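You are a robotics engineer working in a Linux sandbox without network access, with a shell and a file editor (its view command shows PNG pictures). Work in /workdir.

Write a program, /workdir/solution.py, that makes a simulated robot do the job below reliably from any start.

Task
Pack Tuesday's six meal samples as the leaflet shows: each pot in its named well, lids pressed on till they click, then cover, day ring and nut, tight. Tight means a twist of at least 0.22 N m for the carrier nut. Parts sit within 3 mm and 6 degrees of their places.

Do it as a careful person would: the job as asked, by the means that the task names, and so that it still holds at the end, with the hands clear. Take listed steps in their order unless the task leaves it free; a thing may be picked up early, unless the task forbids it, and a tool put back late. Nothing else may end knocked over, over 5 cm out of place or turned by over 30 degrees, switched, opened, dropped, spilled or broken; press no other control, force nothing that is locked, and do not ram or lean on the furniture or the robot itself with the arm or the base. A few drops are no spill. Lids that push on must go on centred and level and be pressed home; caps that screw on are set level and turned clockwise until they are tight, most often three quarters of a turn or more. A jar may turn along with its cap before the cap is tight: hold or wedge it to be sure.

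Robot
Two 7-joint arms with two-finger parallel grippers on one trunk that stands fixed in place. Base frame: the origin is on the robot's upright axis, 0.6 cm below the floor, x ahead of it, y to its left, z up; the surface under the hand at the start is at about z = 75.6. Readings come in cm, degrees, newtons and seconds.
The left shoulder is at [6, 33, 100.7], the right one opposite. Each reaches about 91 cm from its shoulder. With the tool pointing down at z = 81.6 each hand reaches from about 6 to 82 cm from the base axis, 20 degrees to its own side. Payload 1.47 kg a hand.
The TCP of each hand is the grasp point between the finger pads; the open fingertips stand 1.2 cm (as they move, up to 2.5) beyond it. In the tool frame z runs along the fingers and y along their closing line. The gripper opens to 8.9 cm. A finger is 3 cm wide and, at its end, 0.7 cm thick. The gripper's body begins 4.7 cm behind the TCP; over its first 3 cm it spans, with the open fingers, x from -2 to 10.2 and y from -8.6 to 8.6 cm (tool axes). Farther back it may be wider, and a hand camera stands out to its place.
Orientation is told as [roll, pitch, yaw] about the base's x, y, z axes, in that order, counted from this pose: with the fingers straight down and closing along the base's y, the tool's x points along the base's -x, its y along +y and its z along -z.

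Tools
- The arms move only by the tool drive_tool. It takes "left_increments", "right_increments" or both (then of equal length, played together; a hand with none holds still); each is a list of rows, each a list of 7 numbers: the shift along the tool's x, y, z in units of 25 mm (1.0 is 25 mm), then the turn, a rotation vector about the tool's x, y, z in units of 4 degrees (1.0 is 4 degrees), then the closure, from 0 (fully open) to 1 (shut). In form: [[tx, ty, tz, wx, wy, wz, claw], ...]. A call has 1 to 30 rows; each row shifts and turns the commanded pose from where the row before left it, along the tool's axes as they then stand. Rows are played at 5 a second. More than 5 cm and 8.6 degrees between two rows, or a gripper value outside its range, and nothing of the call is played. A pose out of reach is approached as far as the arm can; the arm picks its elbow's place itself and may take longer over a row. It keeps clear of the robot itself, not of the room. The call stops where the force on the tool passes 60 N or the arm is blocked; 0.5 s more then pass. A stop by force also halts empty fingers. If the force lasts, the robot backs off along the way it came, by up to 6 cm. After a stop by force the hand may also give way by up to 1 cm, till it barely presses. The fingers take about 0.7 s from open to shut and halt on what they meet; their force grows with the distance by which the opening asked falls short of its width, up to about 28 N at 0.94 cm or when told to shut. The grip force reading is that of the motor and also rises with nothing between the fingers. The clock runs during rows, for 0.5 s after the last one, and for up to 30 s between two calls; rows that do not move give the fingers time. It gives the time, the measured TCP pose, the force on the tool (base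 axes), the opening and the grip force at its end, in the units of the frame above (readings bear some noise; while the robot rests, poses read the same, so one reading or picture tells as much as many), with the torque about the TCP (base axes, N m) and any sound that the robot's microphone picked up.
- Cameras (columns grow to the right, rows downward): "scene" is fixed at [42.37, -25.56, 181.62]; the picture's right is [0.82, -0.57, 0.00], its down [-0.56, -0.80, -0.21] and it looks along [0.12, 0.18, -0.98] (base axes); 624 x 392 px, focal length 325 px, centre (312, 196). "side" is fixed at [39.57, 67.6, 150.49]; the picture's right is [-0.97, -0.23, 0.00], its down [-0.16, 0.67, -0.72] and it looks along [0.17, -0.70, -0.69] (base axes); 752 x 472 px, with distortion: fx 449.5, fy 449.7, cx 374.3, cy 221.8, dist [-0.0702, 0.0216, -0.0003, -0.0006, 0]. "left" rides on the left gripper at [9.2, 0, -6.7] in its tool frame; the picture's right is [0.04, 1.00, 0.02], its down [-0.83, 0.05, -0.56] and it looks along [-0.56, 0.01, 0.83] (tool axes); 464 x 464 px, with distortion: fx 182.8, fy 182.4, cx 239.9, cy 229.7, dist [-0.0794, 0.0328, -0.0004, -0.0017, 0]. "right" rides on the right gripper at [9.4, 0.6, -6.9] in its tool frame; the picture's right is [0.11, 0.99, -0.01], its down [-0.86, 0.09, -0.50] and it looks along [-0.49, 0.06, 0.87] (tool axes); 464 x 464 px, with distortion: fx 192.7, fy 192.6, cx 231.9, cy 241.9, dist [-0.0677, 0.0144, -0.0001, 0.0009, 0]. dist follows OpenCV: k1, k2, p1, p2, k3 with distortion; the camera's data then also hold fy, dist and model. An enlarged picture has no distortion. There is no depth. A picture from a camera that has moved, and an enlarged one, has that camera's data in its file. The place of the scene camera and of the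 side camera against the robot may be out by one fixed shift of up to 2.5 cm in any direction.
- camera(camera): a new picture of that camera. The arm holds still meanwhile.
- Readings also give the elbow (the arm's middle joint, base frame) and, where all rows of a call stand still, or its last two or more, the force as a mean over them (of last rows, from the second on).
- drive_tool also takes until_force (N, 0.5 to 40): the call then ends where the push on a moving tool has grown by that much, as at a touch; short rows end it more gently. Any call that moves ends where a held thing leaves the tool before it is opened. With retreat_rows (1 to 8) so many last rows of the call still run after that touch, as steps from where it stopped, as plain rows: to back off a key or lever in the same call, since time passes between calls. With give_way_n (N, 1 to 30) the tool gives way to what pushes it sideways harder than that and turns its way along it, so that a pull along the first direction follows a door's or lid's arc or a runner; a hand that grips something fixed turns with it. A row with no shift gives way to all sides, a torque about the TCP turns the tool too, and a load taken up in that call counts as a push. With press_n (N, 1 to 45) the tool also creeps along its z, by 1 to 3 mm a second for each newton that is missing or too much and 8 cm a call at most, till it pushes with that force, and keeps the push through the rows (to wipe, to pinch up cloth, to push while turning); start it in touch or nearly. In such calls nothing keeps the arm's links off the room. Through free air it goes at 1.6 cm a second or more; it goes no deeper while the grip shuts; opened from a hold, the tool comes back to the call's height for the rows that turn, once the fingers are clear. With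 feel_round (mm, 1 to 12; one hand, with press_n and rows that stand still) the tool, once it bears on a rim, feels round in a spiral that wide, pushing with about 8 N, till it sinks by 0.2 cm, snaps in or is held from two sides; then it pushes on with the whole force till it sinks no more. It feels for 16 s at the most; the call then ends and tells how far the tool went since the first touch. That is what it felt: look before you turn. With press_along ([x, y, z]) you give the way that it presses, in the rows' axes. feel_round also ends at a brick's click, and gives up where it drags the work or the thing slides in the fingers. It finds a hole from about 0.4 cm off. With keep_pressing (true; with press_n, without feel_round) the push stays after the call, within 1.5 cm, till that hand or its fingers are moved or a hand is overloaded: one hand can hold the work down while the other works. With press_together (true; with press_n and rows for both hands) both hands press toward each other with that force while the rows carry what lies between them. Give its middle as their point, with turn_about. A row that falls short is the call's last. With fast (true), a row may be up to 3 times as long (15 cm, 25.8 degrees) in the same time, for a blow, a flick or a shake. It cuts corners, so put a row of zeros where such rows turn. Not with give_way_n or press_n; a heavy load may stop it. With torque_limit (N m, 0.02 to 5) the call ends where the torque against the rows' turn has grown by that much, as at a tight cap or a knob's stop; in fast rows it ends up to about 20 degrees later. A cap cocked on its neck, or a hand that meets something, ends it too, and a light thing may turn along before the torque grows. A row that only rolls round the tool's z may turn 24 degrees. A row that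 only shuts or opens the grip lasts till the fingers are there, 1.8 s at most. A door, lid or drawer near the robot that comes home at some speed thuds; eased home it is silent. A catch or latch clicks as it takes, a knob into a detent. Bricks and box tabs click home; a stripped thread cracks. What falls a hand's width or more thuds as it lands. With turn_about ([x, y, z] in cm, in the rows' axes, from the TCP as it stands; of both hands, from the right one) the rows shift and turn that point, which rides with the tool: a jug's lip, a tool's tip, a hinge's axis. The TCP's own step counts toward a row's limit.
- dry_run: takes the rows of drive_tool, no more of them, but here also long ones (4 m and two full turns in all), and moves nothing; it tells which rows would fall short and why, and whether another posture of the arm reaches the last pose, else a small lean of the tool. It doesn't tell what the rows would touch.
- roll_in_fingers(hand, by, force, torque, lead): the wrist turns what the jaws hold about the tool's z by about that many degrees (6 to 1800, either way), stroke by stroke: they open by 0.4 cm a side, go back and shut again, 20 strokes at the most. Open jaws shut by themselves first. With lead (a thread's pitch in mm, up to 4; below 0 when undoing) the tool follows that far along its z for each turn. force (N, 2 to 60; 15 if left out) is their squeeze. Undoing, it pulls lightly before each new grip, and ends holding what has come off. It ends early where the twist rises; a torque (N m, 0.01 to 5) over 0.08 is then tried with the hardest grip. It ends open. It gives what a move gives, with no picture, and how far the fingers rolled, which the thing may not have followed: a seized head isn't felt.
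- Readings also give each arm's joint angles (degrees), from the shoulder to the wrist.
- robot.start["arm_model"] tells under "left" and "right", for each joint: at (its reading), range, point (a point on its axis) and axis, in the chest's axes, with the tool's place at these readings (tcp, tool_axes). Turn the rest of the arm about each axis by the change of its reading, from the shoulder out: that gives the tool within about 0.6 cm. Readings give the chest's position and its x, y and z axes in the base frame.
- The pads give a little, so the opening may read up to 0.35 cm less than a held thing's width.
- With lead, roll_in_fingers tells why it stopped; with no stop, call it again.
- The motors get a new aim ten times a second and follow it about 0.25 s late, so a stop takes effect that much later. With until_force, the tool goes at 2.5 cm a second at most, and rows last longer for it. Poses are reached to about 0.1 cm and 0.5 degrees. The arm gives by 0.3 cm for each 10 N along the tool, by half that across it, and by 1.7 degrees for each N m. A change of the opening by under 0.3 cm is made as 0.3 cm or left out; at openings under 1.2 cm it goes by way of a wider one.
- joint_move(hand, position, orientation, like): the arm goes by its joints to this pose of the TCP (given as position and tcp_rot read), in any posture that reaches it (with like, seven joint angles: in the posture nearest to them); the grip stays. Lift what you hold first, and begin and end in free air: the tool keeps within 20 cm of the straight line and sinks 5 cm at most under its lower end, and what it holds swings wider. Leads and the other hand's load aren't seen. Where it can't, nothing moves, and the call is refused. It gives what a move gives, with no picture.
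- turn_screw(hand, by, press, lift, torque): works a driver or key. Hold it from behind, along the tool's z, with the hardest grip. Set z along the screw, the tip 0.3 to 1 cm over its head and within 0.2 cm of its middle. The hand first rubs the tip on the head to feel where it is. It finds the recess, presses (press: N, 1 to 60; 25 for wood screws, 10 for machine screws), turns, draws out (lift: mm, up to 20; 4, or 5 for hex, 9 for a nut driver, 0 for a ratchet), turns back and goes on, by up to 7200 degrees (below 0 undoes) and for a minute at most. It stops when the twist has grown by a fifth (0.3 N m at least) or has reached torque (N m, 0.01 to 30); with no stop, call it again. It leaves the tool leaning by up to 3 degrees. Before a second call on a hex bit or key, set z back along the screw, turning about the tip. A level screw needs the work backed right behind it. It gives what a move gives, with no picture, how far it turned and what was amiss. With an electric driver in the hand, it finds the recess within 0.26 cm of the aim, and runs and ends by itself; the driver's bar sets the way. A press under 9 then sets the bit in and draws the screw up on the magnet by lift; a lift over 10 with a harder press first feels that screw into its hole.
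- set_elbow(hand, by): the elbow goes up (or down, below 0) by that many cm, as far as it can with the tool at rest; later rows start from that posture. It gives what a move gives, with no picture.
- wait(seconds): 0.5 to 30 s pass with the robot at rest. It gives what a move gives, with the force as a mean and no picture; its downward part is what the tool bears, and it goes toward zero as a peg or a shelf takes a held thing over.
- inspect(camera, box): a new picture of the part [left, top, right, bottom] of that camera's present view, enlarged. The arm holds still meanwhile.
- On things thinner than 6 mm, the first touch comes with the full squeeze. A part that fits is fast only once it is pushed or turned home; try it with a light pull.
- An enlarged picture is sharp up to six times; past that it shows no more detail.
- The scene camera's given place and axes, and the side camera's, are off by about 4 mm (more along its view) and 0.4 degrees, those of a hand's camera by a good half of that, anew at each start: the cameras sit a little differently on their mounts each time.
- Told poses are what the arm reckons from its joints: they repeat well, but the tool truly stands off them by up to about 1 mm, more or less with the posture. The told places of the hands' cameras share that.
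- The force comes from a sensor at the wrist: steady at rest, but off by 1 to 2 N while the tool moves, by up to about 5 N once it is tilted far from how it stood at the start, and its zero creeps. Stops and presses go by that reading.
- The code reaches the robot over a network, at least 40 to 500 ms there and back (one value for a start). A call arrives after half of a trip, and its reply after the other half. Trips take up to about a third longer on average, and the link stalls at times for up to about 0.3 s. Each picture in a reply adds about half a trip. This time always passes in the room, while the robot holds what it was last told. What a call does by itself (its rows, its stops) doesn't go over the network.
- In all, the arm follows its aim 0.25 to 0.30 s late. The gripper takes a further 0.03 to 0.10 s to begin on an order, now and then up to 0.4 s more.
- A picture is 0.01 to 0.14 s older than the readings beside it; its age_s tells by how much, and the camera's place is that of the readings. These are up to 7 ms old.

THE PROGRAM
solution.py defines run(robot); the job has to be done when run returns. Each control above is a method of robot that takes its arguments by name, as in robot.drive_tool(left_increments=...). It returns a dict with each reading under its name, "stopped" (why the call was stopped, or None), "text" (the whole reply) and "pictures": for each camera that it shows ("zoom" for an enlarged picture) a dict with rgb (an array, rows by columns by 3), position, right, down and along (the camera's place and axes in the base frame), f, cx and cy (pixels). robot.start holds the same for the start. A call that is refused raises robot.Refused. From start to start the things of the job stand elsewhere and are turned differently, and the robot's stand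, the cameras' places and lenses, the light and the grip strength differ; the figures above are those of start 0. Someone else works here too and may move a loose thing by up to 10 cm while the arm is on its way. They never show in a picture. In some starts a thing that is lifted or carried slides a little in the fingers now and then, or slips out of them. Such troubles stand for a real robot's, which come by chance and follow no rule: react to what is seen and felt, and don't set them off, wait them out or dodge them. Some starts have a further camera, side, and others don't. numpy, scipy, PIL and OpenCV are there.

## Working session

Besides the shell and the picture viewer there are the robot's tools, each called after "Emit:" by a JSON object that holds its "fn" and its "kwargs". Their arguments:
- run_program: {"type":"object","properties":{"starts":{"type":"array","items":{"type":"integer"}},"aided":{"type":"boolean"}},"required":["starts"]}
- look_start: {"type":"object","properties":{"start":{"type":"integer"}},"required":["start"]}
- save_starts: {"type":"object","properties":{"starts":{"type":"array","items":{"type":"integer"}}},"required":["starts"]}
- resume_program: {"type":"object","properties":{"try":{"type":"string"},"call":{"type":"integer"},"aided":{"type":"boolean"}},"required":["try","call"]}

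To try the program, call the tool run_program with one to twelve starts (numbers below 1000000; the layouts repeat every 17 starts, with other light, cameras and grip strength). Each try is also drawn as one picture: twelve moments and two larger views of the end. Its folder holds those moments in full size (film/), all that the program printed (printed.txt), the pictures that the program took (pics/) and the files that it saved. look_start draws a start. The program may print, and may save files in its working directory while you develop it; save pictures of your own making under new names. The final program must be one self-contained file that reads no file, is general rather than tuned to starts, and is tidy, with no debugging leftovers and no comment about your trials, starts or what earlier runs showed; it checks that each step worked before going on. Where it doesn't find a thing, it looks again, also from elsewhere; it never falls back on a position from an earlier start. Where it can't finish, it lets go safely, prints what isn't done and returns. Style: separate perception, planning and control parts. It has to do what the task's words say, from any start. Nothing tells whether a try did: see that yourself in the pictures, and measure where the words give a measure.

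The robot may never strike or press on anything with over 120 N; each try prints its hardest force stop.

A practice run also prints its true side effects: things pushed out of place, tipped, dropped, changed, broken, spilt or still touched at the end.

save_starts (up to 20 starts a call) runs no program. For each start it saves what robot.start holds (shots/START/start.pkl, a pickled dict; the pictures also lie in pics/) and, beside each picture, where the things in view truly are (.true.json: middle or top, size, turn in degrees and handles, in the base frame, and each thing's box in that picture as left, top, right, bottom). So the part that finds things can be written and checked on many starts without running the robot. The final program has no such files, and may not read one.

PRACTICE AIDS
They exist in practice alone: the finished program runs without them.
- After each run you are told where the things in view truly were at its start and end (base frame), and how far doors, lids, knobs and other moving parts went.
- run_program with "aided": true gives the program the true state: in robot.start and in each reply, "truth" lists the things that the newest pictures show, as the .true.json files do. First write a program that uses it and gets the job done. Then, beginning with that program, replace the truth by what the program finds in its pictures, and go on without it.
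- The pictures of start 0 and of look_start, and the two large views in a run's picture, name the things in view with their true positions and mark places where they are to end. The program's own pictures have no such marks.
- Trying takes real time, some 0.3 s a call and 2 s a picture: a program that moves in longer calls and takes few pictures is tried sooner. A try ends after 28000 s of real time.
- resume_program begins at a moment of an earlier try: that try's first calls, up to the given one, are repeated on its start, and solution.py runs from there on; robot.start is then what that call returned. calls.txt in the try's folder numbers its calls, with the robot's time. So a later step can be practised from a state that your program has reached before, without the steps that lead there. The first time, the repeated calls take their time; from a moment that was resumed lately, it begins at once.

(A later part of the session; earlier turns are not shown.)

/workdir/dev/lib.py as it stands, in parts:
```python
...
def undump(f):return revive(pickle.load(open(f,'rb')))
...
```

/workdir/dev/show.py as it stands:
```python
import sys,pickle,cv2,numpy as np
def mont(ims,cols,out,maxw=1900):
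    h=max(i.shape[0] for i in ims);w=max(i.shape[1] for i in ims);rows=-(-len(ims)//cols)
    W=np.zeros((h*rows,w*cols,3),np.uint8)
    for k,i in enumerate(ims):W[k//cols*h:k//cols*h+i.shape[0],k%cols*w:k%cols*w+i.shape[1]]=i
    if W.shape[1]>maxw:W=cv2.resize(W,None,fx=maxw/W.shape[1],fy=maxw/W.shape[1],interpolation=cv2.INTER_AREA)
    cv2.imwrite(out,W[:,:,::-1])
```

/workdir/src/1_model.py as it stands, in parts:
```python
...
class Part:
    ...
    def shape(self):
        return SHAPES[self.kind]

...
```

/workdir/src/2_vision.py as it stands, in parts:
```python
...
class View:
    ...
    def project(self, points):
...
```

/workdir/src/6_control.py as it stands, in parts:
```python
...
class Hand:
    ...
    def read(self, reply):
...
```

```bash
cd /workdir && cat src/1_model.py
```

```text
"""Packs Tuesday's meal samples: six pots, six lids, the cover, the day ring and the nut.

Lengths are in cm, angles in degrees and forces in N, in the robot's base frame.
The file has five parts: models of the things, perception, planning, control and the job.
"""
import itertools
from dataclasses import dataclass, field, replace

import cv2
import numpy as np
from scipy import ndimage
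from scipy.optimize import linear_sum_assignment
from scipy.spatial.transform import Rotation

# ======================================================================================
# Models of the things
# ======================================================================================

UP, LEVEL = np.array([0.0, 0.0, 1.0]), np.array([1.0, 1.0, 0.0])
POTS = ("peas pot", "stew pot", "soup pot", "berries pot", "carrots pot", "mash pot")  # the leaflet's order
NEAR, FAR, ALL = 1, -1, 0  # the half of a rim that a camera sees as an edge


class Setback(Exception):
    """A step didn't go as planned; the robot looks at everything anew before it goes on."""


def kind_of(name):
    return name.split()[-1]


def lid_step(pot):
    return f"lid on the {pot}"


def unit(vectors):
    return vectors / np.maximum(np.linalg.norm(vectors, axis=-1, keepdims=True), 1e-9)


def grid(*ticks):
    return np.array(list(itertools.product(*ticks)), float)


def rotation(vector):
    return Rotation.from_rotvec(vector, degrees=True).as_matrix()


def heading(angle):
    """Level unit vectors at these angles from the base's x."""
    angle = np.radians(angle)
    return np.stack([np.cos(angle), np.sin(angle), np.zeros_like(angle)], -1)


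def bearing(vector):
    return np.degrees(np.arctan2(vector[..., 1], vector[..., 0]))


def level_distance(a, b):
    return np.linalg.norm(np.asarray(a)[..., :2] - np.asarray(b)[..., :2], axis=-1)


def angle_between(a, b):
    return np.degrees(np.arccos(np.clip(a @ b, -1, 1)))


@dataclass(frozen=True)
class Shape:
    """A round part at its nominal size; heights count from its underside."""
    stack: tuple  # the cylinders that it fills: (radius, bottom, top); the last is gripped
    face: tuple   # the coloured disc that is seen from above: (radius, height)
    rims: tuple   # its sharp circles: (radius, height, visible half)
    tips: tuple   # how high the fingertips may stand in a grasp, the surest first


SHAPES = {
    "pot": Shape(((2.64, 0.0, 5.9),), (2.5, 5.65),
                 ((2.5, 5.9, ALL), (2.5, 5.4, ALL), (2.64, 2.2, NEAR), (2.645, 3.9, NEAR),
                  (2.59, 0.08, NEAR)), (3.0, 4.3)),
    "lid": Shape(((3.0, 0.0, 1.63),), (2.95, 1.55),
                 ((2.98, 1.55, FAR), (2.88, 1.63, NEAR), (3.0, 1.5, NEAR), (3.0, 0.0, NEAR)),
                 (0.35, 0.7, 1.12)),
    "cover": Shape(((7.6, 0.0, 0.4), (1.68, 0.4, 1.9)), (7.59, 0.4),
                   ((7.59, 0.4, ALL), (1.68, 1.9, ALL), (0.49, 1.9, ALL)), (0.7,)),
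    "ring": Shape(((2.64, 0.0, 1.3),), (2.58, 1.25),
                  ((2.53, 1.3, ALL), (2.64, 1.18, NEAR), (2.64, 0.03, NEAR), (0.59, 1.3, ALL)), (0.3, 0.65)),
    "nut": Shape(((1.66, 0.0, 1.9),), (1.6, 1.85),
                 ((1.53, 1.9, ALL), (1.62, 0.5, NEAR), (0.46, 1.9, ALL)), (0.4, 1.15)),
}


def rim_samples(base, axes, rims, count=48):
    """Points on coaxial circles, as rows of: point, outward normal, tangent, visible half."""
    ring = heading(np.arange(count) * 360 / count)
    outward, tangent = ring @ axes.T, np.cross(UP, ring) @ axes.T
    return np.vstack([
        np.column_stack([base + height * axes[:, 2] + radius * outward, outward, tangent,
                         np.full(count, half)]) for radius, height, half in rims])


@dataclass
class Cylinder:
    base: np.ndarray
    axis: np.ndarray
    radius: float
    height: float

    def distance(self, points):
        """Distance of the points from the surface, below zero inside."""
        offset = points - self.base
        along = offset @ self.axis
        out = np.sqrt(np.maximum((offset * offset).sum(-1) - along ** 2, 0)) - self.radius
        over = np.abs(along - self.height / 2) - self.height / 2
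        return (np.hypot(np.maximum(out, 0), np.maximum(over, 0))
                + np.minimum(np.maximum(out, over), 0))

    def shrunk(self, by):
        return Cylinder(self.base + by / 4 * self.axis, self.axis, self.radius - by, self.height - by / 2)

    def hides(self, points, eye):
        """Whether it stands between each point and the eye."""
        start, ray = points - self.base, eye - points
        height, rise = start @ self.axis, ray @ self.axis + 1e-9
        ends = np.sort(np.stack([-height / rise, (self.height - height) / rise]), 0).clip(0, 1)
        start = start - height[..., None] * self.axis
        ray = ray - rise[..., None] * self.axis
        nearest = np.clip(-(start * ray).sum(-1) / ((ray * ray).sum(-1) + 1e-9), *ends)
        miss = np.linalg.norm(start + nearest[..., None] * ray, axis=-1)
        return (ends[1] > ends[0]) & (miss < self.radius + 0.05)


@dataclass
class Box:
    """An upright block, turned about the vertical."""
    centre: np.ndarray
    yaw: float
    half: np.ndarray

    def __post_init__(self):
        self.axes = rotation(self.yaw * UP)

    def distance(self, points):
        out = np.abs((points - self.centre) @ self.axes) - self.half
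        return np.linalg.norm(np.maximum(out, 0), axis=-1) + np.minimum(out.max(-1), 0)

    def hides(self, points, eye):
        start, ray = (points - self.centre) @ self.axes, (eye - points) @ self.axes + 1e-9
        ends = np.sort(np.stack([-self.half - start, self.half - start]) / ray, 0)
        return ends[0].max(-1).clip(0, 1) < ends[1].min(-1).clip(0, 1)


@dataclass(eq=False)
class Part:
    name: str
    kind: str
    scale: float
    base: np.ndarray  # the middle of its underside
    axes: np.ndarray = field(default_factory=lambda: np.eye(3))
    clarity: float = 1.0  # how well the views from afar bore it out

    @property
    def shape(self):
        return SHAPES[self.kind]

    @property
    def axis(self):
        return self.axes[:, 2]

    @property
    def radius(self):
        return self.shape.stack[0][0] * self.scale

    @property
    def height(self):
        return self.shape.stack[-1][2] * self.scale

    @property
    def grip_width(self):
        return 2 * self.shape.stack[-1][0] * self.scale

    @property
    def grip_depth(self):
        """How far the fingers reach down its sides, and so how far it can slide in them."""
        return self.height - self.shape.tips[0] * self.scale

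    @property
    def middle(self):
        return self.base + self.axis * self.height / 2

    @property
    def top(self):
        return self.base + self.axis * self.height

    def rims(self):
        return rim_samples(self.base, self.axes, [
            (r * self.scale, h * self.scale, half) for r, h, half in self.shape.rims])

    def solids(self):
        return [Cylinder(self.base + self.axis * low * self.scale, self.axis, r * self.scale,
                         (high - low) * self.scale) for r, low, high in self.shape.stack]

    def moved(self, shift, turn=np.eye(3), pivot=np.zeros(3)):
        return replace(self, base=turn @ (self.base - pivot) + pivot + shift, axes=turn @ self.axes)

    def turned_over(self):
        return self.moved(0, rotation(180 * self.axes[:, 0]), self.middle)

    def upright_at(self, base):
        return replace(self, base=np.array(base, float), axes=np.eye(3))


@dataclass
class Carrier:
    """The plate with its six wells and its post; heights count from the top of the plate."""
    centre: np.ndarray
    yaw: float  # towards the first well
    scale: float
    names: tuple = ()  # of the wells, counter-clockwise

    PLATE_RADIUS, PLATE_HEIGHT = 11.0, 1.22
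    WELL_CIRCLE, WELL_INSIDE, WELL_OUTSIDE, WELL_HEIGHT = 7.28, 2.717, 3.212, 1.42
    POST_RADIUS, SHOULDER, ROD_RADIUS, ROD_TOP = 0.92, 6.47, 0.4, 11.32
    WELL_FACE = (2.97, 1.2)  # the circle that a well's wall makes from above: radius, height

    @property
    def table(self):
        return self.centre[2] - self.PLATE_HEIGHT * self.scale

    def wells(self):
        return self.centre + self.WELL_CIRCLE * self.scale * heading(self.yaw + 60 * np.arange(6))

    def well(self, name):
        return self.wells()[self.names.index(name)]

    def on_post(self, height):
        return self.centre + UP * height * self.scale

    def rims(self):
        inside, outside, top = self.scale * np.array(
            [self.WELL_INSIDE, self.WELL_OUTSIDE, self.WELL_HEIGHT])
        rims = [(outside, top, FAR), (outside, 0, NEAR), (inside, 0.88 * top, NEAR), (inside, 0, FAR)]
        return np.vstack([rim_samples(well, np.eye(3), rims, 36) for well in self.wells()])

    def post(self):
        k = self.scale
        return [Cylinder(self.centre, UP, self.POST_RADIUS * k, self.SHOULDER * k),
                Cylinder(self.centre, UP, self.ROD_RADIUS * k, self.ROD_TOP * k)]

    def solids(self):
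        k = self.scale
        plate = Cylinder(self.on_post(-self.PLATE_HEIGHT), UP, self.PLATE_RADIUS * k,
                         self.PLATE_HEIGHT * k)
        return [plate] + self.post() + [
            Cylinder(well, UP, self.WELL_OUTSIDE * k, self.WELL_HEIGHT * k) for well in self.wells()]


@dataclass
class Tray:
    centre: np.ndarray  # of its underside
    yaw: float
    scale: float
    half: np.ndarray    # from its centre to its rim, along and across

    HALF_SIZE, FLOOR_HEIGHT, RIM_HEIGHT = np.array([17.85, 12.75]), 0.52, 1.5

    def corners(self):
        signs = np.array([[1, 1, 0], [1, -1, 0], [-1, 1, 0], [-1, -1, 0]])
        return self.centre + signs * np.r_[self.half, 0] @ rotation(self.yaw * UP).T

    def floor(self):
        return Box(self.centre, self.yaw, np.r_[self.half, self.FLOOR_HEIGHT * self.scale])

    def rim(self):
        """Its sloping walls, each as two steps."""
        (a, b), top = self.half, self.RIM_HEIGHT * self.scale
        return [Box(self.centre + side * (out + 0.6 - thick) * heading(self.yaw + turn), self.yaw + turn,
                    np.array([thick, length + 0.5, height]))
                for turn, out, length in ((0, a, b), (90, b, a)) for side in (-1, 1)
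                for thick, height in ((0.4, 0.67 * top), (0.27, top))]


@dataclass
class Cart:
    front: np.ndarray  # a point on the front edge of its top
    yaw: float
    shelf_depth: float = 35.8  # from that edge to the lip of the shelf on which the leaflet stands

    SHELF_HEIGHT = 14.1

    def top(self):
        return Box(self.front + 25 * heading(self.yaw) - 10 * UP, self.yaw, np.array([26.0, 60.0, 10.0]))

    def shelf(self):
        """The space that the shelf and the leaflet take up."""
        centre = self.front + (self.shelf_depth + 9.7) * heading(self.yaw) + (self.SHELF_HEIGHT + 29) * UP
        return Box(centre, self.yaw, np.array([10.0, 32.0, 30.0]))


@dataclass
class Scene:
    """What the robot believes about the things before it."""
    carrier: Carrier
    cart: Cart
    trays: list = field(default_factory=list)
    loose: list = field(default_factory=list)   # the parts that are not packed
    packed: dict = field(default_factory=dict)  # the parts in the carrier, by their step

    def with_carrier_moved(self, shift, turn):
        centre, turning = self.carrier.centre, rotation(turn * UP)
        return replace(
            self, carrier=replace(self.carrier, centre=centre + shift, yaw=self.carrier.yaw + turn),
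            packed={step: part.moved(shift, turning, centre) for step, part in self.packed.items()})

    def floor_under(self, point):
        place = np.r_[point[:2], self.carrier.table]
        on_tray = any(tray.floor().distance(place) < 0 for tray in self.trays)
        return place + UP * on_tray * Tray.FLOOR_HEIGHT * self.carrier.scale

    def part_solids(self, without=()):
        parts = [part for part in [*self.loose, *self.packed.values()] if part not in without]
        return [solid for part in parts for solid in part.solids()]

    def things(self, without=()):
        """The cylinders of the carrier and of the parts."""
        return self.carrier.solids() + self.part_solids(without)

    def obstacles(self, without=()):
        """All that a hand keeps clear of; the cart's top is lowered to let fingertips near it."""
        top = self.cart.top()
        return [replace(top, centre=top.centre - 0.5 * UP), self.cart.shelf(), *self.things(without),
                *(side for tray in self.trays for side in tray.rim())]
```

```bash
cd /workdir && cat src/3_survey.py
```

```text
def find_tray(views, middle, scale):
    """The tray near `middle`, from the dark line of its rim, and how clear that line is."""
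    maps = [TopView(view, middle + UP * Tray.RIM_HEIGHT * scale, 32) for view in views]
    line = 0
    for top in maps:
        light = cv2.GaussianBlur(np.log(top.colours.mean(2) + 8), (0, 0), 0.7)
        darker = cv2.morphologyEx(light, cv2.MORPH_BLACKHAT, np.ones((7, 7)))
        line = line + top.seen * darker / (darker + 0.15)
    line /= np.maximum(sum(top.seen for top in maps), 1)
    size, best = len(line), (-1.0, None)
    for yaw in np.arange(-90, 90, 0.75):
        turn = cv2.getRotationMatrix2D((size / 2, size / 2), -yaw, 1)
        turned = cv2.warpAffine(line, turn, (size, size))
        nominal = np.round(Tray.HALF_SIZE * scale / TopView.STEP).astype(int)
        ends, sides = cv2.blur(turned, (2 * nominal[1] - 9, 1)), cv2.blur(turned, (1, 2 * nominal[0] - 9))
        for a, b in itertools.product(*(2 * nominal[:, None] + [-1, 0, 1])):
            total = (np.roll(ends, a // 2, 0) + np.roll(ends, a // 2 - a, 0)
                     + np.roll(sides, b // 2, 1) + np.roll(sides, b // 2 - b, 1)) / 4
            place = np.unravel_index(total.argmax(), total.shape)
            if total[place] > best[0]:
                offset = np.r_[np.add(place, [a % 2 / 2, b % 2 / 2]) - size / 2, 0] * TopView.STEP
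                best = (total[place], Tray(middle + rotation(yaw * UP) @ offset, yaw, scale,
                                           np.array([a, b]) / 2 * TopView.STEP))
    return best


def line_contrast(view, anchors, yaw, lengths):
    """For lines through the anchors, square to yaw: how much lighter their far side is."""
    points = anchors[:, None] + lengths[:, None] * heading(yaw + 90)
    pixels = view.project(points)
    normals = unit(view.project(points + 0.1 * heading(yaw + 90)) - pixels)[..., ::-1] * [-1, 1]
    before, after = (np.log(view.sample(pixels + side * normals, 1.0).mean(2) + 8) for side in (-1.5, 1.5))
    inside = ((pixels > 3) & (pixels < view.size - 3)).all(-1)
    return (np.tanh((after - before) / 0.15) * inside).mean(1)


def find_cart(front_views, shelf_views, carrier, trays):
    """The cart, from the lines of its front edge and of its shelf's lip."""
    best = (-np.inf, None)
    for yaw in np.arange(-10, 10.1, 0.5):
        ahead = heading(yaw)
        fronts = carrier.on_post(-Carrier.PLATE_HEIGHT) - np.arange(9, 32, 0.15)[:, None] * ahead
        lips = fronts + Cart.shelf_depth * ahead + Cart.SHELF_HEIGHT * UP
        edge = sum(np.abs(line_contrast(view, fronts, yaw, np.arange(-42, 42, 1.5))) for view in front_views)
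        lip = sum(line_contrast(view, lips, yaw, np.arange(-20, 20, 1.5)) for view in shelf_views)
        score = edge + 0.7 * ndimage.maximum_filter1d(lip, 3)
        for tray in trays:
            score[fronts @ ahead > (tray.corners() @ ahead).min() + 1.5] -= 1
        if score.max() > best[0]:
            front = fronts[score.argmax()]
            depths = (lips - front) @ ahead
            seen_depth = depths[np.argmax(lip - (np.abs(depths - Cart.shelf_depth) > 3))]
            best = (score.max(), Cart(front, yaw, min(seen_depth, Cart.shelf_depth)))
    return best[1]


# Each colour as: redness, greenness against blue, and lightness against the grey round it.
COLOURS = {
    "peas pot": (0.01, 0.47, 0.10), "stew pot": (0.36, 0.12, 0.01), "soup pot": (0.62, 0.07, 0.14),
    "berries pot": (0.12, -0.31, 0.03), "carrots pot": (0.56, 0.22, 0.20), "mash pot": (0.13, 0.16, 0.20),
    "lid": (-0.40, -0.32, 0.15), "cover": (0.04, 0.04, 0.20), "nut": (0.05, 0.04, -0.10),
    "Monday ring": (-0.45, 0.08, 0.10), "Tuesday ring": (0.38, 0.44, 0.21),
    "Wednesday ring": (0.42, -0.15, 0.18),
}


def colours_at(view, points, middle, reach=12):
    """The colours at rows of points, against the grey of the level square round `middle`."""
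    ticks = np.linspace(-reach, reach, 40)
    around = middle + np.stack(np.meshgrid(ticks, ticks, [0.0]), -1)[:, :, 0]
    greys = np.log(view.sample(view.project(around), 1.5)[view.shows(around)] + 4)
    casts = greys - greys.mean(1, keepdims=True)
    off_grey = np.linalg.norm(casts - np.median(casts, 0), axis=1)
    cast = np.median(casts[off_grey <= np.median(off_grey)], 0)
    red, green, blue = rgb = np.moveaxis((view.sample(view.project(points)) + 4) / np.exp(cast), 2, 0)
    return np.stack([(red - (green + blue) / 2) / rgb.max(0), 0.866 * (green - blue) / rgb.max(0),
                     0.25 * (np.log(rgb.max(0)) - np.median(greys))], 2)


def mean_colour(views, points, blockers):
    seen = [(view, view.shows(points, blockers)) for view in views]
    colours = [np.median(colours_at(view, points[None, shown], points.mean(0))[0], 0)
               for view, shown in seen if shown.mean() > 0.4]
    return np.mean(colours, 0) if colours else np.full(3, 9.0)


def colour_costs(colours, names):
    known = np.array([COLOURS[name] for name in names])
    return ((np.reshape(colours, (-1, 1, 3)) - known) ** 2).sum(2)


def well_colour(views, carrier, well):
    ring = carrier.scale * (3.03 * heading(np.arange(0, 360, 10.0)) + Carrier.WELL_HEIGHT * UP)
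    return mean_colour(views, well + ring, carrier.post())


def name_wells(views, carrier):
    """Which pot belongs in each well; a well's wall has the colour of its food."""
    colours = [well_colour(views, carrier, well) for well in carrier.wells()]
    return tuple(POTS[index] for index in linear_sum_assignment(colour_costs(colours, POTS))[1])


def face_colour(views, part, blockers):
    radius, height = part.scale * np.array(part.shape.face)
    spots = np.vstack([share * radius * heading(np.arange(0, 360, 20.0)) for share in (0.45, 0.6, 0.75)])
    return mean_colour(views, part.base + (spots + height * UP) @ part.axes.T, blockers)


def fit_part(views, part, spread, search, blockers=(), axes=np.eye(3)):
    """Fits a part's rims; spread is that of its shifts along, and its turns about, the axes."""
    def varied(values):
        return part.moved(axes @ values[:3], rotation(axes @ values[3:]), part.middle)

    fits = [fit_rims(views, lambda values: varied(values).rims(), spread, reach, blockers)
            for reach in {0.2, search}]
    fit = max(fits, key=lambda fit: fit.support)
    return varied(fit.values), fit


# How far a part may be from where it is thought to be: shifts along and turns about x, y, z.
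STANDING = [0.5, 0.5, 0.02, 0.01, 0.01, 0.01]
SEATED = [0.1, 0.1, 0.05, 0.01, 0.01, 0.01]
ON_THREAD = [0.08, 0.08, 0.4, 0.01, 0.01, 0.01]
IN_HAND = [0.3, 0.05, 0.3, 0.5, 3.0, 0.5]  # in tool axes
UNSETTLED = [0.5, 0.5, 0.5, 5.0, 5.0, 5.0]
CLEAR_FIT, CLEAR_ASSEMBLY = 0.58, 0.5  # the supports from which on a fit is believed
SURE_SIGHT = 0.54  # a part that seems to stand, but less clearly than this, may have fallen over


def find_loose(view, part, blockers):
    """Fits a part from close by; it keeps its height and its lean unless the view clearly says otherwise."""
    kept, freed = (fit_part([view], part, spread, 0.6, blockers) for spread in (STANDING, UNSETTLED))
    leans = np.linalg.norm(freed[0].axis - part.axis) * part.radius > 0.33
    return freed if freed[1].support > kept[1].support + (0.1 if leans else 0.2) else kept


def lies_upside_down(view, part, blockers):
    """Whether a close view shows the hollow of a lid, or the side of a day ring that bears no print."""
    if part.kind == "lid":
        edge = rim_samples(part.base, part.axes, [(2.65 * part.scale, 1.45 * part.scale, FAR)])
        fit = fit_rims([view], lambda shift: edge + np.r_[shift, np.zeros(7)], [0.03] * 3, 0.12, blockers)
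        return fit.support > CLEAR_FIT
    if part.kind == "ring":
        circle = part.scale * heading(np.arange(360.0)) @ part.axes.T
        spots = part.top + np.multiply.outer([1.5, 1.7, 1.9], circle)
        colours = view.sample(view.project(spots))
        ground = ndimage.median_filter(colours, (1, 21, 1), mode="wrap")
        inked = np.linalg.norm(colours - ground, axis=2) > 0.15 * np.linalg.norm(ground + 8, axis=2)
        shown = view.shows(spots, blockers)
        return shown.mean() > 0.5 and inked[shown].mean() < 0.03
    return False


def find_seated(view, part, blockers=()):
    """Fits a part in its seat; the nut may stand anywhere from there down its thread."""
    if part.kind != "nut":
        return fit_part([view], part, SEATED, 0.3, blockers)
    options = [fit_part([view], part.moved(-drop * UP), ON_THREAD, 0.6, blockers) for drop in (0, 0.35, 0.7)]
    return max(options, key=lambda option: option[1].support)


def find_held(view, part, axes):
    """Fits a part that may have slid or swung between the fingers of a tool with these axes."""
    kept = fit_part([view], part, IN_HAND, 0.5, axes=axes)
    options = [(kept[1].support + 0.08, kept)]
    for turn, tries in ((0, 5), (-7, 2), (7, 2), (-15, 1), (15, 1)):
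        swung = part.moved(0, rotation(turn * axes[:, 1]), part.middle)
        shifts = grid(np.arange(-1.5, 1.6, 0.1), [0], np.arange(-0.3, part.grip_depth + 0.2, 0.1)) @ axes.T
        scores = rim_scores([view], swung.rims(), shifts)
        for _ in range(tries):
            shift = shifts[scores.argmax()]
            scores[np.linalg.norm(shifts - shift, axis=1) < 0.35] = 0
            slid, fit = fit_part([view], swung.moved(shift), IN_HAND, 0.2, axes=axes)
            if fit.count > 0.6 * kept[1].count:
                options.append((fit.support - angle_between(slid.axis, part.axis) / 150, (slid, fit)))
    return max(options, key=lambda option: option[0])[1]


def circle_places(views, middle, reach, radius, blockers=()):
    """Where the views agree on a level circle of this radius, the clearest first."""
    maps = [TopView(view, middle, reach, blockers) for view in views]
    scores, shares = zip(*(top.circles(radius) for top in maps))
    score = sum(ndimage.maximum_filter(one, 3) for one in scores) / np.maximum(sum(shares), 1.5)
    score = cv2.GaussianBlur(score, (0, 0), 0.7)
    peaks = (score == ndimage.maximum_filter(score, 11)) & (score > 0.25)
    return maps[0].points[peaks][np.argsort(-score[peaks])]


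def find_standing(views, scene, kind, names):
    """Those of the named parts of one kind that stand upright on a tray or on the cart."""
    scale, solids = scene.carrier.scale, scene.things()
    radius, height = scale * np.array(SHAPES[kind].face)
    middle = scene.carrier.on_post(Tray.FLOOR_HEIGHT - Carrier.PLATE_HEIGHT) + height * UP
    guesses = (Part(kind, kind, scale, scene.floor_under(place))
               for place in circle_places(views, middle, (28, 48), radius, [scene.cart.shelf()]))
    free = (part for part in guesses if all(solid.distance(part.middle) > 0.7 * radius for solid in solids))
    found, colours, doubts, blockers = [], [], [], [scene.cart.shelf(), *solids]
    shifts = grid(*[np.linspace(-1.2, 1.2, 17)] * 2, [0])
    for part in itertools.islice(free, len(names) + 9):
        near = [view for view in views if view.shows(part.top)]
        part = part.moved(shifts[rim_scores(near, part.rims(), shifts, blockers).argmax()])
        part, fit = fit_part(near, part, STANDING, 0.4, blockers)
        if fit.support > 0.45 and all(level_distance(part.base, other.base) > radius for other in found):
            found.append(replace(part, clarity=fit.clarity))
            colours.append(face_colour(near, part, blockers))
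            doubts.append(0.3 * (1 - fit.support))
    costs = np.minimum(colour_costs(colours, names) + np.reshape(doubts, (-1, 1)), 0.25)
    return [replace(found[i], name=names[j]) for i, j in zip(*linear_sum_assignment(costs))
            if costs[i, j] < 0.25]


def coloured_places(views, scene, name, spacing, blockers):
    """Places above the cart at which the views agree on the named colour, the likeliest first."""
    places = grid(scene.cart.front[0] + np.arange(0, 48, spacing),
                  scene.carrier.centre[1] + np.arange(-46, 46, spacing),
                  scene.carrier.table + np.arange(1.5, 9, spacing))
    spots = places[:, None] + spacing * grid(*[(-0.7, 0, 0.7)] * 2, [0])
    shades = np.linspace(0.5, 1.1, 5)[:, None] * COLOURS[name]
    votes, voters = np.zeros(len(places)), np.full(len(places), 0.5)
    for view in views:
        if (seen := view.shows(places, blockers)).any():
            colours = colours_at(view, spots[seen], places[seen].mean(0), 25)
            misses = ((colours[:, :, None] - shades) ** 2).sum(3) / (shades ** 2).sum(1)
            votes[seen] += np.sqrt(np.exp(-misses.min(2) / 0.2).mean(1))
            voters += seen
    return places[np.argsort(-votes / voters)]


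def find_fallen(views, scene, name):
    """The named part where it leans, lies on its side or rests on something; or None."""
    part = Part(name, kind_of(name), scene.carrier.scale, np.zeros(3))
    size, blockers = part.radius, [scene.cart.shelf(), *(solid.shrunk(0.2) for solid in scene.things())]
    steepest = {"pot": 104, "cover": 52}.get(part.kind, 91)
    turns = [rotation(lean * heading(way)) for lean in range(0, steepest + 1, 13)
             for way in np.linspace(0, 360, int(27 * np.sin(np.radians(lean))) + 1, endpoint=False)]
    shifts = size * grid(*[np.linspace(-0.4, 0.4, 7)] * 2, (-0.3, -0.15, 0, 0.15, 0.3))

    def rests(guess, slack):
        """Whether it about touches the cart or a thing on it, without standing inside of it."""
        points = np.vstack([guess.middle, guess.rims()[:, :3]])
        gaps = np.min([solid.distance(points) for solid in (scene.cart.top(), *blockers)], 0)
        return gaps[0] > 0.2 and gaps.min() < slack and np.quantile(gaps, 0.15) > -slack / 2

    guesses = []
    for place in coloured_places(views, scene, name, 0.7 * size, blockers)[:80]:
        near = [view for view in views if view.shows(place, blockers)]
        close = [solid for solid in blockers if solid.distance(place) < size + 4]
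        turned = [part.moved(place - part.middle, turn, part.middle) for turn in turns]
        scores = np.array([rim_scores(near, one.rims()[::3], shifts, close, 0.07 * size) for one in turned])
        for index in np.argsort(-scores.max(1))[:3]:
            if rests(guess := turned[index].moved(shifts[scores[index].argmax()]), 1.0 + 0.2 * size):
                guesses.append((scores[index].max(), guess, near))
    found = []
    for _, guess, near in sorted(guesses, key=lambda guess: -guess[0])[:50]:
        for search in (0.25 * size, 0.4):
            guess, fit = fit_part(near, guess, UNSETTLED, search, blockers)
        if rests(guess, 1.0):
            found.append(replace(guess, clarity=fit.clarity))
    return max((guess for guess in found if guess.clarity > CLEAR_FIT), key=lambda guess: guess.clarity,
               default=None)


def find_parts(views, scene, names):
    """Puts those of the named parts that the views show among the scene's loose parts."""
    for kind in ("cover", "pot", "lid", "ring", "nut"):
        if wanted := [name for name in names if kind_of(name) == kind]:
            scene.loose += find_standing(views, scene, kind, wanted)


def fit_assembly(views, scene, search, blockers=()):
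    """The scene with the carrier, and all that is packed in it, where the views show them."""
    carrier = scene.carrier
    parts = [part for step, part in scene.packed.items()
             if lid_step(step) not in scene.packed and part.kind not in ("ring", "nut")]
    plate = [(Carrier.PLATE_RADIUS * carrier.scale, 0.0, FAR)]
    samples = np.vstack([carrier.rims(), rim_samples(carrier.centre, np.eye(3), plate, 120),
                         *(part.rims() for part in parts)])

    def model(values):
        turned = (samples[:, :9] - np.r_[carrier.centre, np.zeros(6)]).reshape(-1, 3)
        turned = (turned @ rotation(values[3] * UP).T).reshape(-1, 9)
        return np.column_stack([turned[:, :3] + carrier.centre + values[:3], turned[:, 3:], samples[:, 9]])

    cores = [solid.shrunk(0.2) for solid in scene.part_solids()]
    fit = fit_rims(views, model, [0.5, 0.5, 0.1, 3], search, [*blockers, *carrier.post(), *cores])
    return scene.with_carrier_moved(np.r_[fit.values[:2], 0], fit.values[3]), fit


def find_assembly(view, scene):
    """Like fit_assembly, for a carrier that may have been moved and turned; or None."""
    fitted, fit = fit_assembly([view], scene, 0.6)
    if fit.support > CLEAR_ASSEMBLY:
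        return fitted
    carrier = scene.carrier
    tops = (Carrier.WELL_FACE, SHAPES["pot"].face, (SHAPES["lid"].face[0], 6.3))
    _, seen = find_carrier(view, carrier.centre, 26, [carrier.scale], tops)
    options = []
    for turn in (seen.yaw - carrier.yaw + 30) % 60 - 30 + np.arange(-180, 180, 60):
        moved, fit = fit_assembly([view], scene.with_carrier_moved(seen.centre - carrier.centre, turn), 1.2)
        doubt = abs(turn) / 1000 - fit.support
        for name in POTS:
            if lid_step(name) not in moved.packed:
                colour = (face_colour([view], moved.packed[name], ()) if name in moved.packed
                          else well_colour([view], moved.carrier, moved.carrier.well(name)))
                doubt += colour_costs(colour, [name]).item()
        if fit.support > CLEAR_ASSEMBLY:
            options.append((doubt, moved))
    return min(options, key=lambda option: option[0])[1] if options else None
```

```bash
cd /workdir && ls runs/043_start20/*survey.pkl runs/043_start23/*survey.pkl | head -30; cat > /tmp/v.py <<'E'
exec(open('/workdir/dev/lib.py').read())
ims=[]
for f,p in (('043_start19/110',[41.5,-8.3,78.5]),('043_start20/134',[56.8,17.9,77.2]),('043_start23/120',[53.3,-21.8,78.1])):
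    views,scene,names=undump(f'/workdir/runs/{f}_survey.pkl')
    p=np.array(p)
    sc=[]
    for v in views:
        u=v.project(p[None])[0];h,w=v.picture['rgb'].shape[:2]
        sc.append(min(u[0],u[1],w-u[0],h-u[1]))
    for i in np.argsort(sc)[::-1][:2]:
        ims.append(cv2.resize(views[i].picture['rgb'],(560,560)))
im=np.vstack([np.hstack(ims[0::2]),np.hstack(ims[1::2])])
cv2.imwrite('/tmp/a.png',im[:,:,::-1])
E
python /tmp/v.py
```

```text
runs/043_start20/059_survey.pkl
runs/043_start20/113_survey.pkl
runs/043_start20/134_survey.pkl
runs/043_start20/155_survey.pkl
runs/043_start20/177_survey.pkl
runs/043_start20/199_survey.pkl
runs/043_start20/240_survey.pkl
runs/043_start20/300_survey.pkl
runs/043_start20/377_survey.pkl
runs/043_start20/500_survey.pkl
runs/043_start20/542_survey.pkl
runs/043_start20/566_survey.pkl
runs/043_start23/059_survey.pkl
runs/043_start23/098_survey.pkl
runs/043_start23/120_survey.pkl
runs/043_start23/143_survey.pkl
runs/043_start23/165_survey.pkl
runs/043_start23/195_survey.pkl
runs/043_start23/235_survey.pkl
runs/043_start23/261_survey.pkl
runs/043_start23/290_survey.pkl
runs/043_start23/318_survey.pkl
runs/043_start23/348_survey.pkl
runs/043_start23/374_survey.pkl
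runs/043_start23/402_survey.pkl
runs/043_start23/458_survey.pkl
runs/043_start23/489_survey.pkl
runs/043_start23/516_survey.pkl
runs/043_start23/546_survey.pkl
```

View /tmp/a.png

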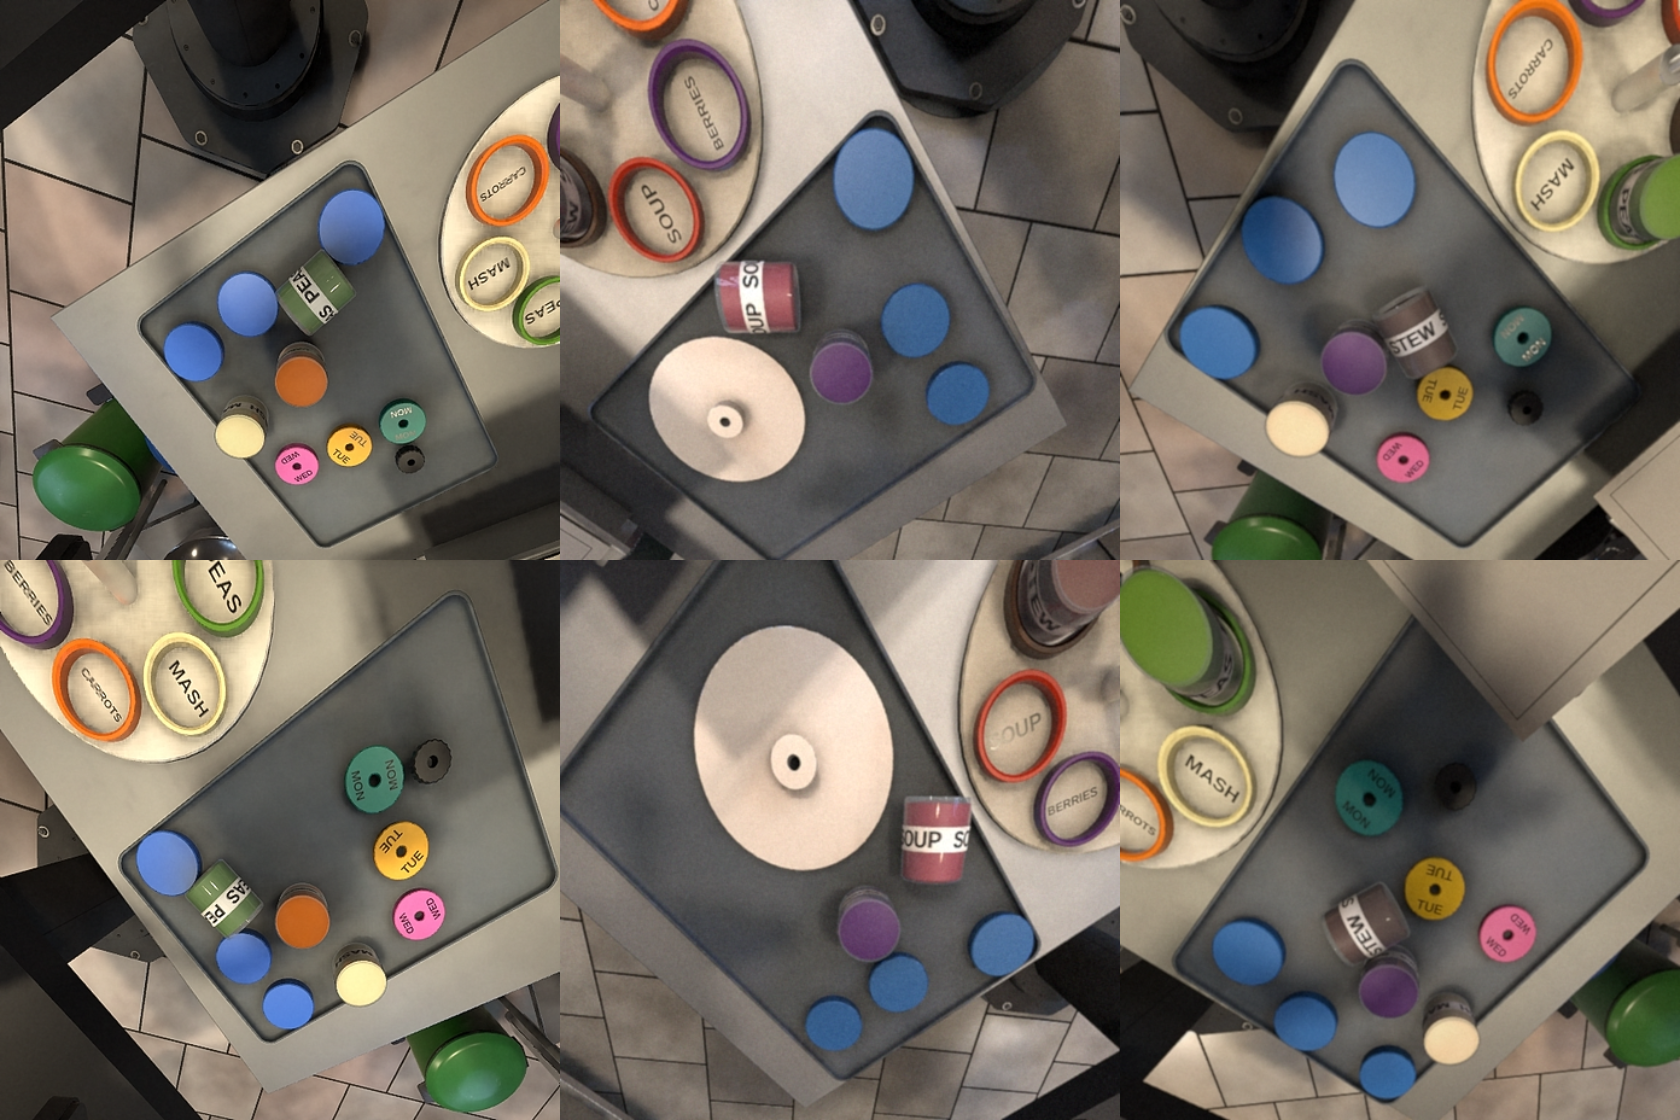

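```bash
cd /workdir && cat dev/debug.py | head -90
```

```text
# ---------------- development logging only ----------------
import sys as _sys, pickle as _pk, time as _time, builtins as _b
_LOG=open('log.txt','w',buffering=1);_N=[0];_T=[0];_CALL=[0]
np.set_printoptions(suppress=True,precision=2,linewidth=250)
def _log(*a):_b.print('%3d %5.0f'%(_CALL[0],_T[0]),*a,file=_LOG)
def print(*a):_log('!!',*a);_b.print('%.0f'%_T[0],*a)
def _who(n=2):
    f=_sys._getframe(n);o=[]
    while f and len(o)<3:
        if not f.f_code.co_name.startswith(('_','<')) and f.f_code.co_name not in('play','go','go_alone'):o.append(f.f_code.co_name)
        f=f.f_back
    return '<'.join(o[:2])
_read=Hand.read
def _r(s,r):
    _read(s,r);_T[0]=r.get('t',0)
    extra=[l[:110] for l in r.get('text','').split('\n') if not l.startswith(('left_','right_','chest','t:')) and 'joints allow' not in l]
    _log(s.side[0],_who(),s.pose.position,'F',s.force,'Tz',s.torque[2],'w',s.width,'q',s.joints.astype(int),'e',np.array(r[s.side+'_elbow']).astype(int),*extra[:3])
Hand.read=_r
def _draw(name,views,samples,blockers):
    ims=[]
    for v in views[:4]:
        im=np.ascontiguousarray(v.picture['rgb'][:,:,::-1])
        for u in v.project(samples[visible_rims(v,samples,blockers),:3]):cv2.circle(im,(int(u[0]),int(u[1])),1,(255,255,0),-1)
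        ims.append(im)
    cv2.imwrite(name+'.jpg',np.hstack(ims))
def _plain(o):
    if isinstance(o,(list,tuple)):return type(o)(map(_plain,o))
    if isinstance(o,dict):return {k:_plain(v) for k,v in o.items() if k!='blurred'}
    if type(o).__name__ in('View','Part','Scene','Carrier','Cart','Tray','Cylinder','Box','Pose'):return dict(_cls=type(o).__name__,**_plain(vars(o)))
    return o
def _dump(name,*a):_pk.dump(_plain(a),open(name+'.pkl','wb'))
_fp=fit_part
def fit_part(views,part,spread,search,blockers=(),axes=np.eye(3)):
    p,f=_fp(views,part,spread,search,blockers,axes);w=_sys._getframe(1).f_code.co_name
    if w in('check_seat','find_seated'):
        n='%03d_%s%s'%(_CALL[0],w,'_free' if spread is UNSETTLED else '');_draw(n,views,p.rims(),blockers);_dump(n,views,part,spread,search,blockers,axes)
        _log('FIT',w,part.name,f.values,'sup %.2f'%f.support,f.count,p.base)
    return p,f
_fh=find_held
def find_held(view,part,axes):
    p,f=_fh(view,part,axes);n='%03d_held'%_CALL[0];_draw(n,[view],p.rims(),());_dump(n,view,part,axes)
    _log('FIT held',part.name,(p.middle-part.middle)@axes,'turn %.1f'%angle_between(p.axis,part.axis),'sup %.2f'%f.support,f.count);return p,f
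_fl=find_loose
def find_loose(view,part,bl):
    p,f=_fl(view,part,bl);n='%03d_loose'%_CALL[0];_draw(n,[view],p.rims(),bl);_dump(n,view,part,bl)
    _log('FIT pick',part.name,p.middle-part.middle,'lean %.1f'%angle_between(p.axis,UP),'sup %.2f'%f.support,f.count,p.base);return p,f
_ff=find_fallen
def find_fallen(*a):
    p=_ff(*a);_log('FALLEN',a[2],p and (p.middle,round(angle_between(p.axis,UP)),round(p.clarity,2)));return p
_fa=fit_assembly
def fit_assembly(views,scene,search,blockers=()):
    s,f=_fa(views,scene,search,blockers);n='%03d_asm'%_CALL[0]
    _draw(n,views,np.vstack([s.carrier.rims(),*(p.rims() for p in s.packed.values())]),[*blockers,*(x.shrunk(.2) for x in s.part_solids())]);_dump(n,views,scene,search,blockers)
    _log('ASM',_who(),f.values,'sup %.2f'%f.support,f.count,s.carrier.centre,'%.1f'%s.carrier.yaw);return s,f
_cc=calibrate_camera
def calibrate_camera(*a):
    _dump('%03d_cal'%_CALL[0],*a);c,f=_cc(*a);_log('CAL',c.centre,'%.1f %.3f'%(c.yaw,c.scale),f.values[-6:],'sup %.2f'%f.support);return c,f
_fps=find_parts
def find_parts(views,scene,names):
    _dump('%03d_survey'%_CALL[0],views,scene,names);r=_fps(views,scene,names)
    _pk.dump(list(_TR.values()),open('%03d_truth.pkl'%_CALL[0],'wb'))
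    for t in _TR.values():
        if t.get('tilt',0)>3:_log('TRUE',t['name'],t['centre'],'tilt',t['tilt'])
    _TR.clear()
    _log('SURVEY k %.3f'%scene.carrier.scale,scene.carrier.centre,scene.cart.front,scene.cart.yaw,len(scene.trays),len(scene.loose),'of',len(names),[(p.name,*p.base[:2].round(1).tolist()) for p in scene.loose]);return r
_pt=plan_transfer
def plan_transfer(scene,arms,parts,goal,rise):
    t=_pt(scene,arms,parts,goal,rise);_log('PLAN',goal.name,t.arm.side,'cost %.1f tilt %.0f spins %.0f %.0f'%(t.cost,angle_between(t.pick.axes[:,2],-UP),t.arm.spin(t.pick),t.arm.spin(t.place)),t.part.base,t.goal.base,t.goal is goal);return t
class _Count:
    def __init__(s,r):s.r=r;s.start=r.start;s.Refused=r.Refused
    def __getattr__(s,n):
        def f(**k):
            _CALL[0]+=1;return getattr(s.r,n)(**k)
        return f
_do=Packer.do
def _d(s,step):
    _log('STEP',step.name)
    if s.scene:_dump('%03d_state'%_CALL[0],s.scene,[h.mount_error for h in s.hands],[h.opening for h in s.hands],step.name)
    return _do(s,step)
Packer.do=_d
_run=run
def run(robot):_run(_Count(robot))
_look=Hand.look
_TR={}
_cg=_Count.__getattr__
def _g(s,n):
    f=_cg(s,n)
    def h(**k):
```

```bash
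cd /workdir && cat src/6_control.py
```

```text
# ======================================================================================
# Control
# ======================================================================================

class Hand:
    """One arm with its gripper and its camera."""
    REST_POSTURE = [-30, -30, 0, 138, 0, 70, -125]

    def __init__(self, robot, side):
        self.robot, self.side, self.arm = robot, side, Arm(side)
        self.opening = FULL_OPENING  # as asked of the fingers
        self.held = None             # the part in the fingers, in tool axes
        self.clicks = 0              # how many of its moves made something click
        self.mount_error = np.zeros(6)
        self.read(robot.start)
        self.lens = robot.camera(camera=side)["pictures"][side]
        self.mount = self.pose.axes.T @ (self.lens["position"] - self.pose.position)
        self.mount_axes = {key: self.pose.axes.T @ self.lens[key] for key in ("right", "down", "along")}

    def read(self, reply):
        def reading(name):
            return np.array(reply[f"{self.side}_{name}"], float)

        turn = Rotation.from_euler("xyz", reading("tcp_rot"), degrees=True).as_matrix()
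        self.pose = Pose(reading("position"), turn @ FINGERS_DOWN)
        self.force, self.torque = reading("ft_force"), reading("ft_torque")
        self.width = float(reading("grip_width"))
        self.joints = reading("joint angles")
        sounds = [line for line in reply.get("text", "").splitlines() if "heard" in line]
        self.clicks += sum(line.count("snap") + line.count("click") - line.count("pop") for line in sounds)
        self.stopped = reply.get("stopped")

    @property
    def facing(self):
        """The side, seen from above, on which the camera rides."""
        return self.pose.axes[:, 0] * LEVEL

    @property
    def at_rest(self):
        return level_distance(self.pose.position, self.arm.rest.position) <= 2

    @property
    def load(self):
        """The held part, in the base frame."""
        return self.pose.to_base(self.held)

    def height_over(self, goal):
        return self.load.base[2] - goal.base[2]

    def rows(self, poses):
        """Rows from the present pose through these; what one loses by rounding, the next makes up."""
        rows, at = [], self.pose
        for pose in poses:
            shift = (at.axes.T @ (pose.position - at.position)).round(2)
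            turn = Rotation.from_matrix(at.axes.T @ pose.axes).as_rotvec(degrees=True).round(1)
            at = Pose(at.position + at.axes @ shift, at.axes @ rotation(turn))
            rows.append(np.r_[shift / 2.5, turn / 4, 1 - self.opening / FULL_OPENING].tolist())
        return rows

    def play(self, rows, **options):
        """Plays rows of any number; tells whether they all ran."""
        for first in range(0, len(rows), 30):
            increments = {f"{self.side}_increments": rows[first:first + 30]}
            self.read(self.robot.drive_tool(**increments, **options))
            if self.held is not None and (
                    "left the tool" in str(self.stopped) or self.width < self.opening + 0.3):
                name, self.held = self.held.name, None
                raise Setback(f"the {name} slipped out of the {self.side} hand")
            if self.stopped:
                return False
        return True

    def travel(self, waypoints):
        """Goes through free air, starting and ending gently."""
        step = 4.0 if self.held is None else 2.5
        poses = [self.pose]
        for waypoint in waypoints:
            if not (np.allclose(waypoint.position, poses[-1].position)
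                    and np.allclose(waypoint.axes, poses[-1].axes)):
                poses += self.arm.between(poses[-1], waypoint, step, 8.0)
        if len(poses) == 1:
            return
        poses[-1:] = self.arm.between(*poses[-2:], step / 2, 8.0)
        poses[:2] = self.arm.between(*poses[:2], step / 2, 8.0)
        if not self.play(self.rows(poses)):
            raise Setback(f"the {self.side} hand was stopped: {self.stopped}")
        if np.linalg.norm(self.pose.position - poses[-1].position) > 1.5:
            raise Setback(f"the {self.side} hand fell short of its aim")

    def feel(self, goal, force=5.0, step=0.5, by=None):
        """Goes to the goal, by way of `by`, unless it touches something; tells whether it got there."""
        way = [self.pose, goal] if by is None else [self.pose, by, goal]
        poses = [pose for a, b in itertools.pairwise(way) for pose in self.arm.between(a, b, step, 3.0)]
        return self.play(self.rows(poses), until_force=force)

    def touch(self, goal):
        """Creeps towards the goal till the bare fingertips meet something; tells whether they did."""
        return not self.feel(goal, 4.0, 0.1)

    def feel_round(self):
        """Bears down lightly and circles, till the held part drops into or onto its seat."""
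        self.play(self.rows([self.pose] * 3), press_n=8.0, feel_round=3.0,
                  press_along=(-self.pose.axes[2]).tolist())

    def settle(self):
        """Holds still for fresh and steady readings."""
        self.play(self.rows([self.pose] * 4))

    def shift(self, vector, step=1.0):
        """Shifts the arm's aim, whatever the tool bears on."""
        count = int(np.linalg.norm(vector) / step) + 1
        return self.play(self.rows([self.pose.moved(vector * (i + 1) / count) for i in range(count)]))

    def back_off(self, distance):
        """Takes any push off the tool and draws it back along its fingers."""
        self.shift(1.2 * UP)
        self.feel(self.pose.moved(-distance * self.pose.axes[:, 2]), 10.0)

    def roll(self, angle, step, shift=np.zeros(3), **options):
        """Turns the arm's aim about the tool's axis, clockwise from above, and shifts it on the way."""
        shares = np.linspace(0, 1, int(np.ceil(abs(angle) / step)) + 1)[1:]
        poses = [Pose(self.pose.position + share * shift, self.pose.axes @ rotation(share * angle * UP))
                 for share in shares]
        return self.play(self.rows(poses), **options)

    def set_fingers(self, opening):
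        self.opening, self.held = min(opening, FULL_OPENING), None
        self.play(self.rows([self.pose]))

    def grip(self, part):
        """Shuts the fingers on the part, which centres it between them."""
        self.set_fingers(part.grip_width - 1.4)
        if abs(self.width + 0.1 - part.grip_width) > 0.4:
            raise Setback(f"the fingers read {self.width:.1f} cm, not the width of the {part.name}")
        held = self.pose.to_tool(part)
        self.held = held.moved(-held.middle * [0, 1, 0])

    def let_go(self):
        self.set_fingers(self.width + 0.1 + 2 * FINGER_GAP)

    def push_down(self, force, until=lambda: False):
        """From a touch on, adds to the push step by step; gives how far the aim was shifted.

        Under a load the arm also gives way outwards, so its aim is led inwards as it sinks.
        """
        inward = unit((self.arm.shoulder - self.pose.position) * LEVEL)
        total = np.zeros(3)
        self.settle()
        while self.force[2] < force - 2 and total[2] > -2.8 and not until():
            depth = 0.065 * min(force - self.force[2], 8)
            step = depth * (0.3 * inward - UP) + 0.012 * self.force * LEVEL
            if not self.shift(step, 0.3):
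                raise Setback(f"the {self.side} hand was stopped: {self.stopped}")
            total += step
        return total

    def press(self, force, peaks, until):
        """Pushes steadily, then in brief surges to each of the peaks, until it has its effect; then lifts."""
        sunk = self.push_down(force, until)
        for peak in peaks:
            if not (until() or self.stopped) and self.force[2] > force / 2:
                surge = sunk * (peak / self.force[2] - 1)
                self.play(self.rows([self.pose.moved(share * surge)
                                     for share in (0.25, 0.5, 0.75, 0.9, 1, 1, 1, 1, 0.5, 0, 0)]))
        self.shift(2.5 * UP - sunk * (not self.stopped))

    def twist(self, torque, angle):
        """Grips and turns in small steps up to this torque, by `angle` at most; gives the torque reached."""
        unloaded = self.torque[2]
        self.set_fingers(0.0)
        for _ in range(int(angle / 3)):
            self.roll(3.0, 1.5)
            if self.torque[2] - unloaded >= torque:
                break
        return self.torque[2] - unloaded

    def take_rest_posture(self):
        rest = self.arm.rest
        self.read(self.robot.joint_move(
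            hand=self.side, position=rest.position.tolist(),
            orientation=[0.0, 0.0, float(bearing(-rest.axes[:, 0]))], like=self.REST_POSTURE))

    def viewpoint(self, target, spin, tilt, distance):
        """A pose from which the camera sees the target clear of the fingers."""
        along = self.mount_axes["along"]
        edge = np.degrees(np.arctan2(-along[0], along[2]) - np.arctan(self.lens["cy"] / self.lens["f"]))
        sight = rotation([0, -(max(edge, -15) + 45) / 2, 0]) @ UP
        outward = bearing(target - self.arm.shoulder)
        axes = tool_axes(outward + self.arm.sign * spin, tilt)
        upright = Pose(target - axes @ (self.mount + distance * sight), axes)
        poses = [upright.moved(0, rotation(lean * heading(outward - 90)), target)
                 for lean in range(0, 45, 3)]
        return max(poses, key=lambda pose: min(self.arm.spare_reach(pose), 1.0))

    def look(self, points, margin=1.0):
        """An enlarged picture of these points, with a margin round them."""
        camera = dict(self.lens, position=self.pose.position + self.pose.axes @ self.mount,
                      **{key: self.pose.axes @ axis for key, axis in self.mount_axes.items()})
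        whole = View(camera, self.mount_error)
        around = np.reshape(points, (-1, 1, 3)) + margin * heading(np.arange(8) * 45.0)
        pixels = whole.project(around.reshape(-1, 3)).clip(0, whole.size)
        size = np.clip(np.ptp(pixels, axis=0).max(), whole.size.min() / 6, whole.size.min())
        corner = np.clip((pixels.min(0) + pixels.max(0) - size) / 2, 0, whole.size - size).astype(int)
        reply = self.robot.inspect(camera=self.side, box=[*corner.tolist(), *(corner + int(size)).tolist()])
        return View(reply["pictures"]["zoom"], self.mount_error, hand_solids(self.pose, self.width))
```

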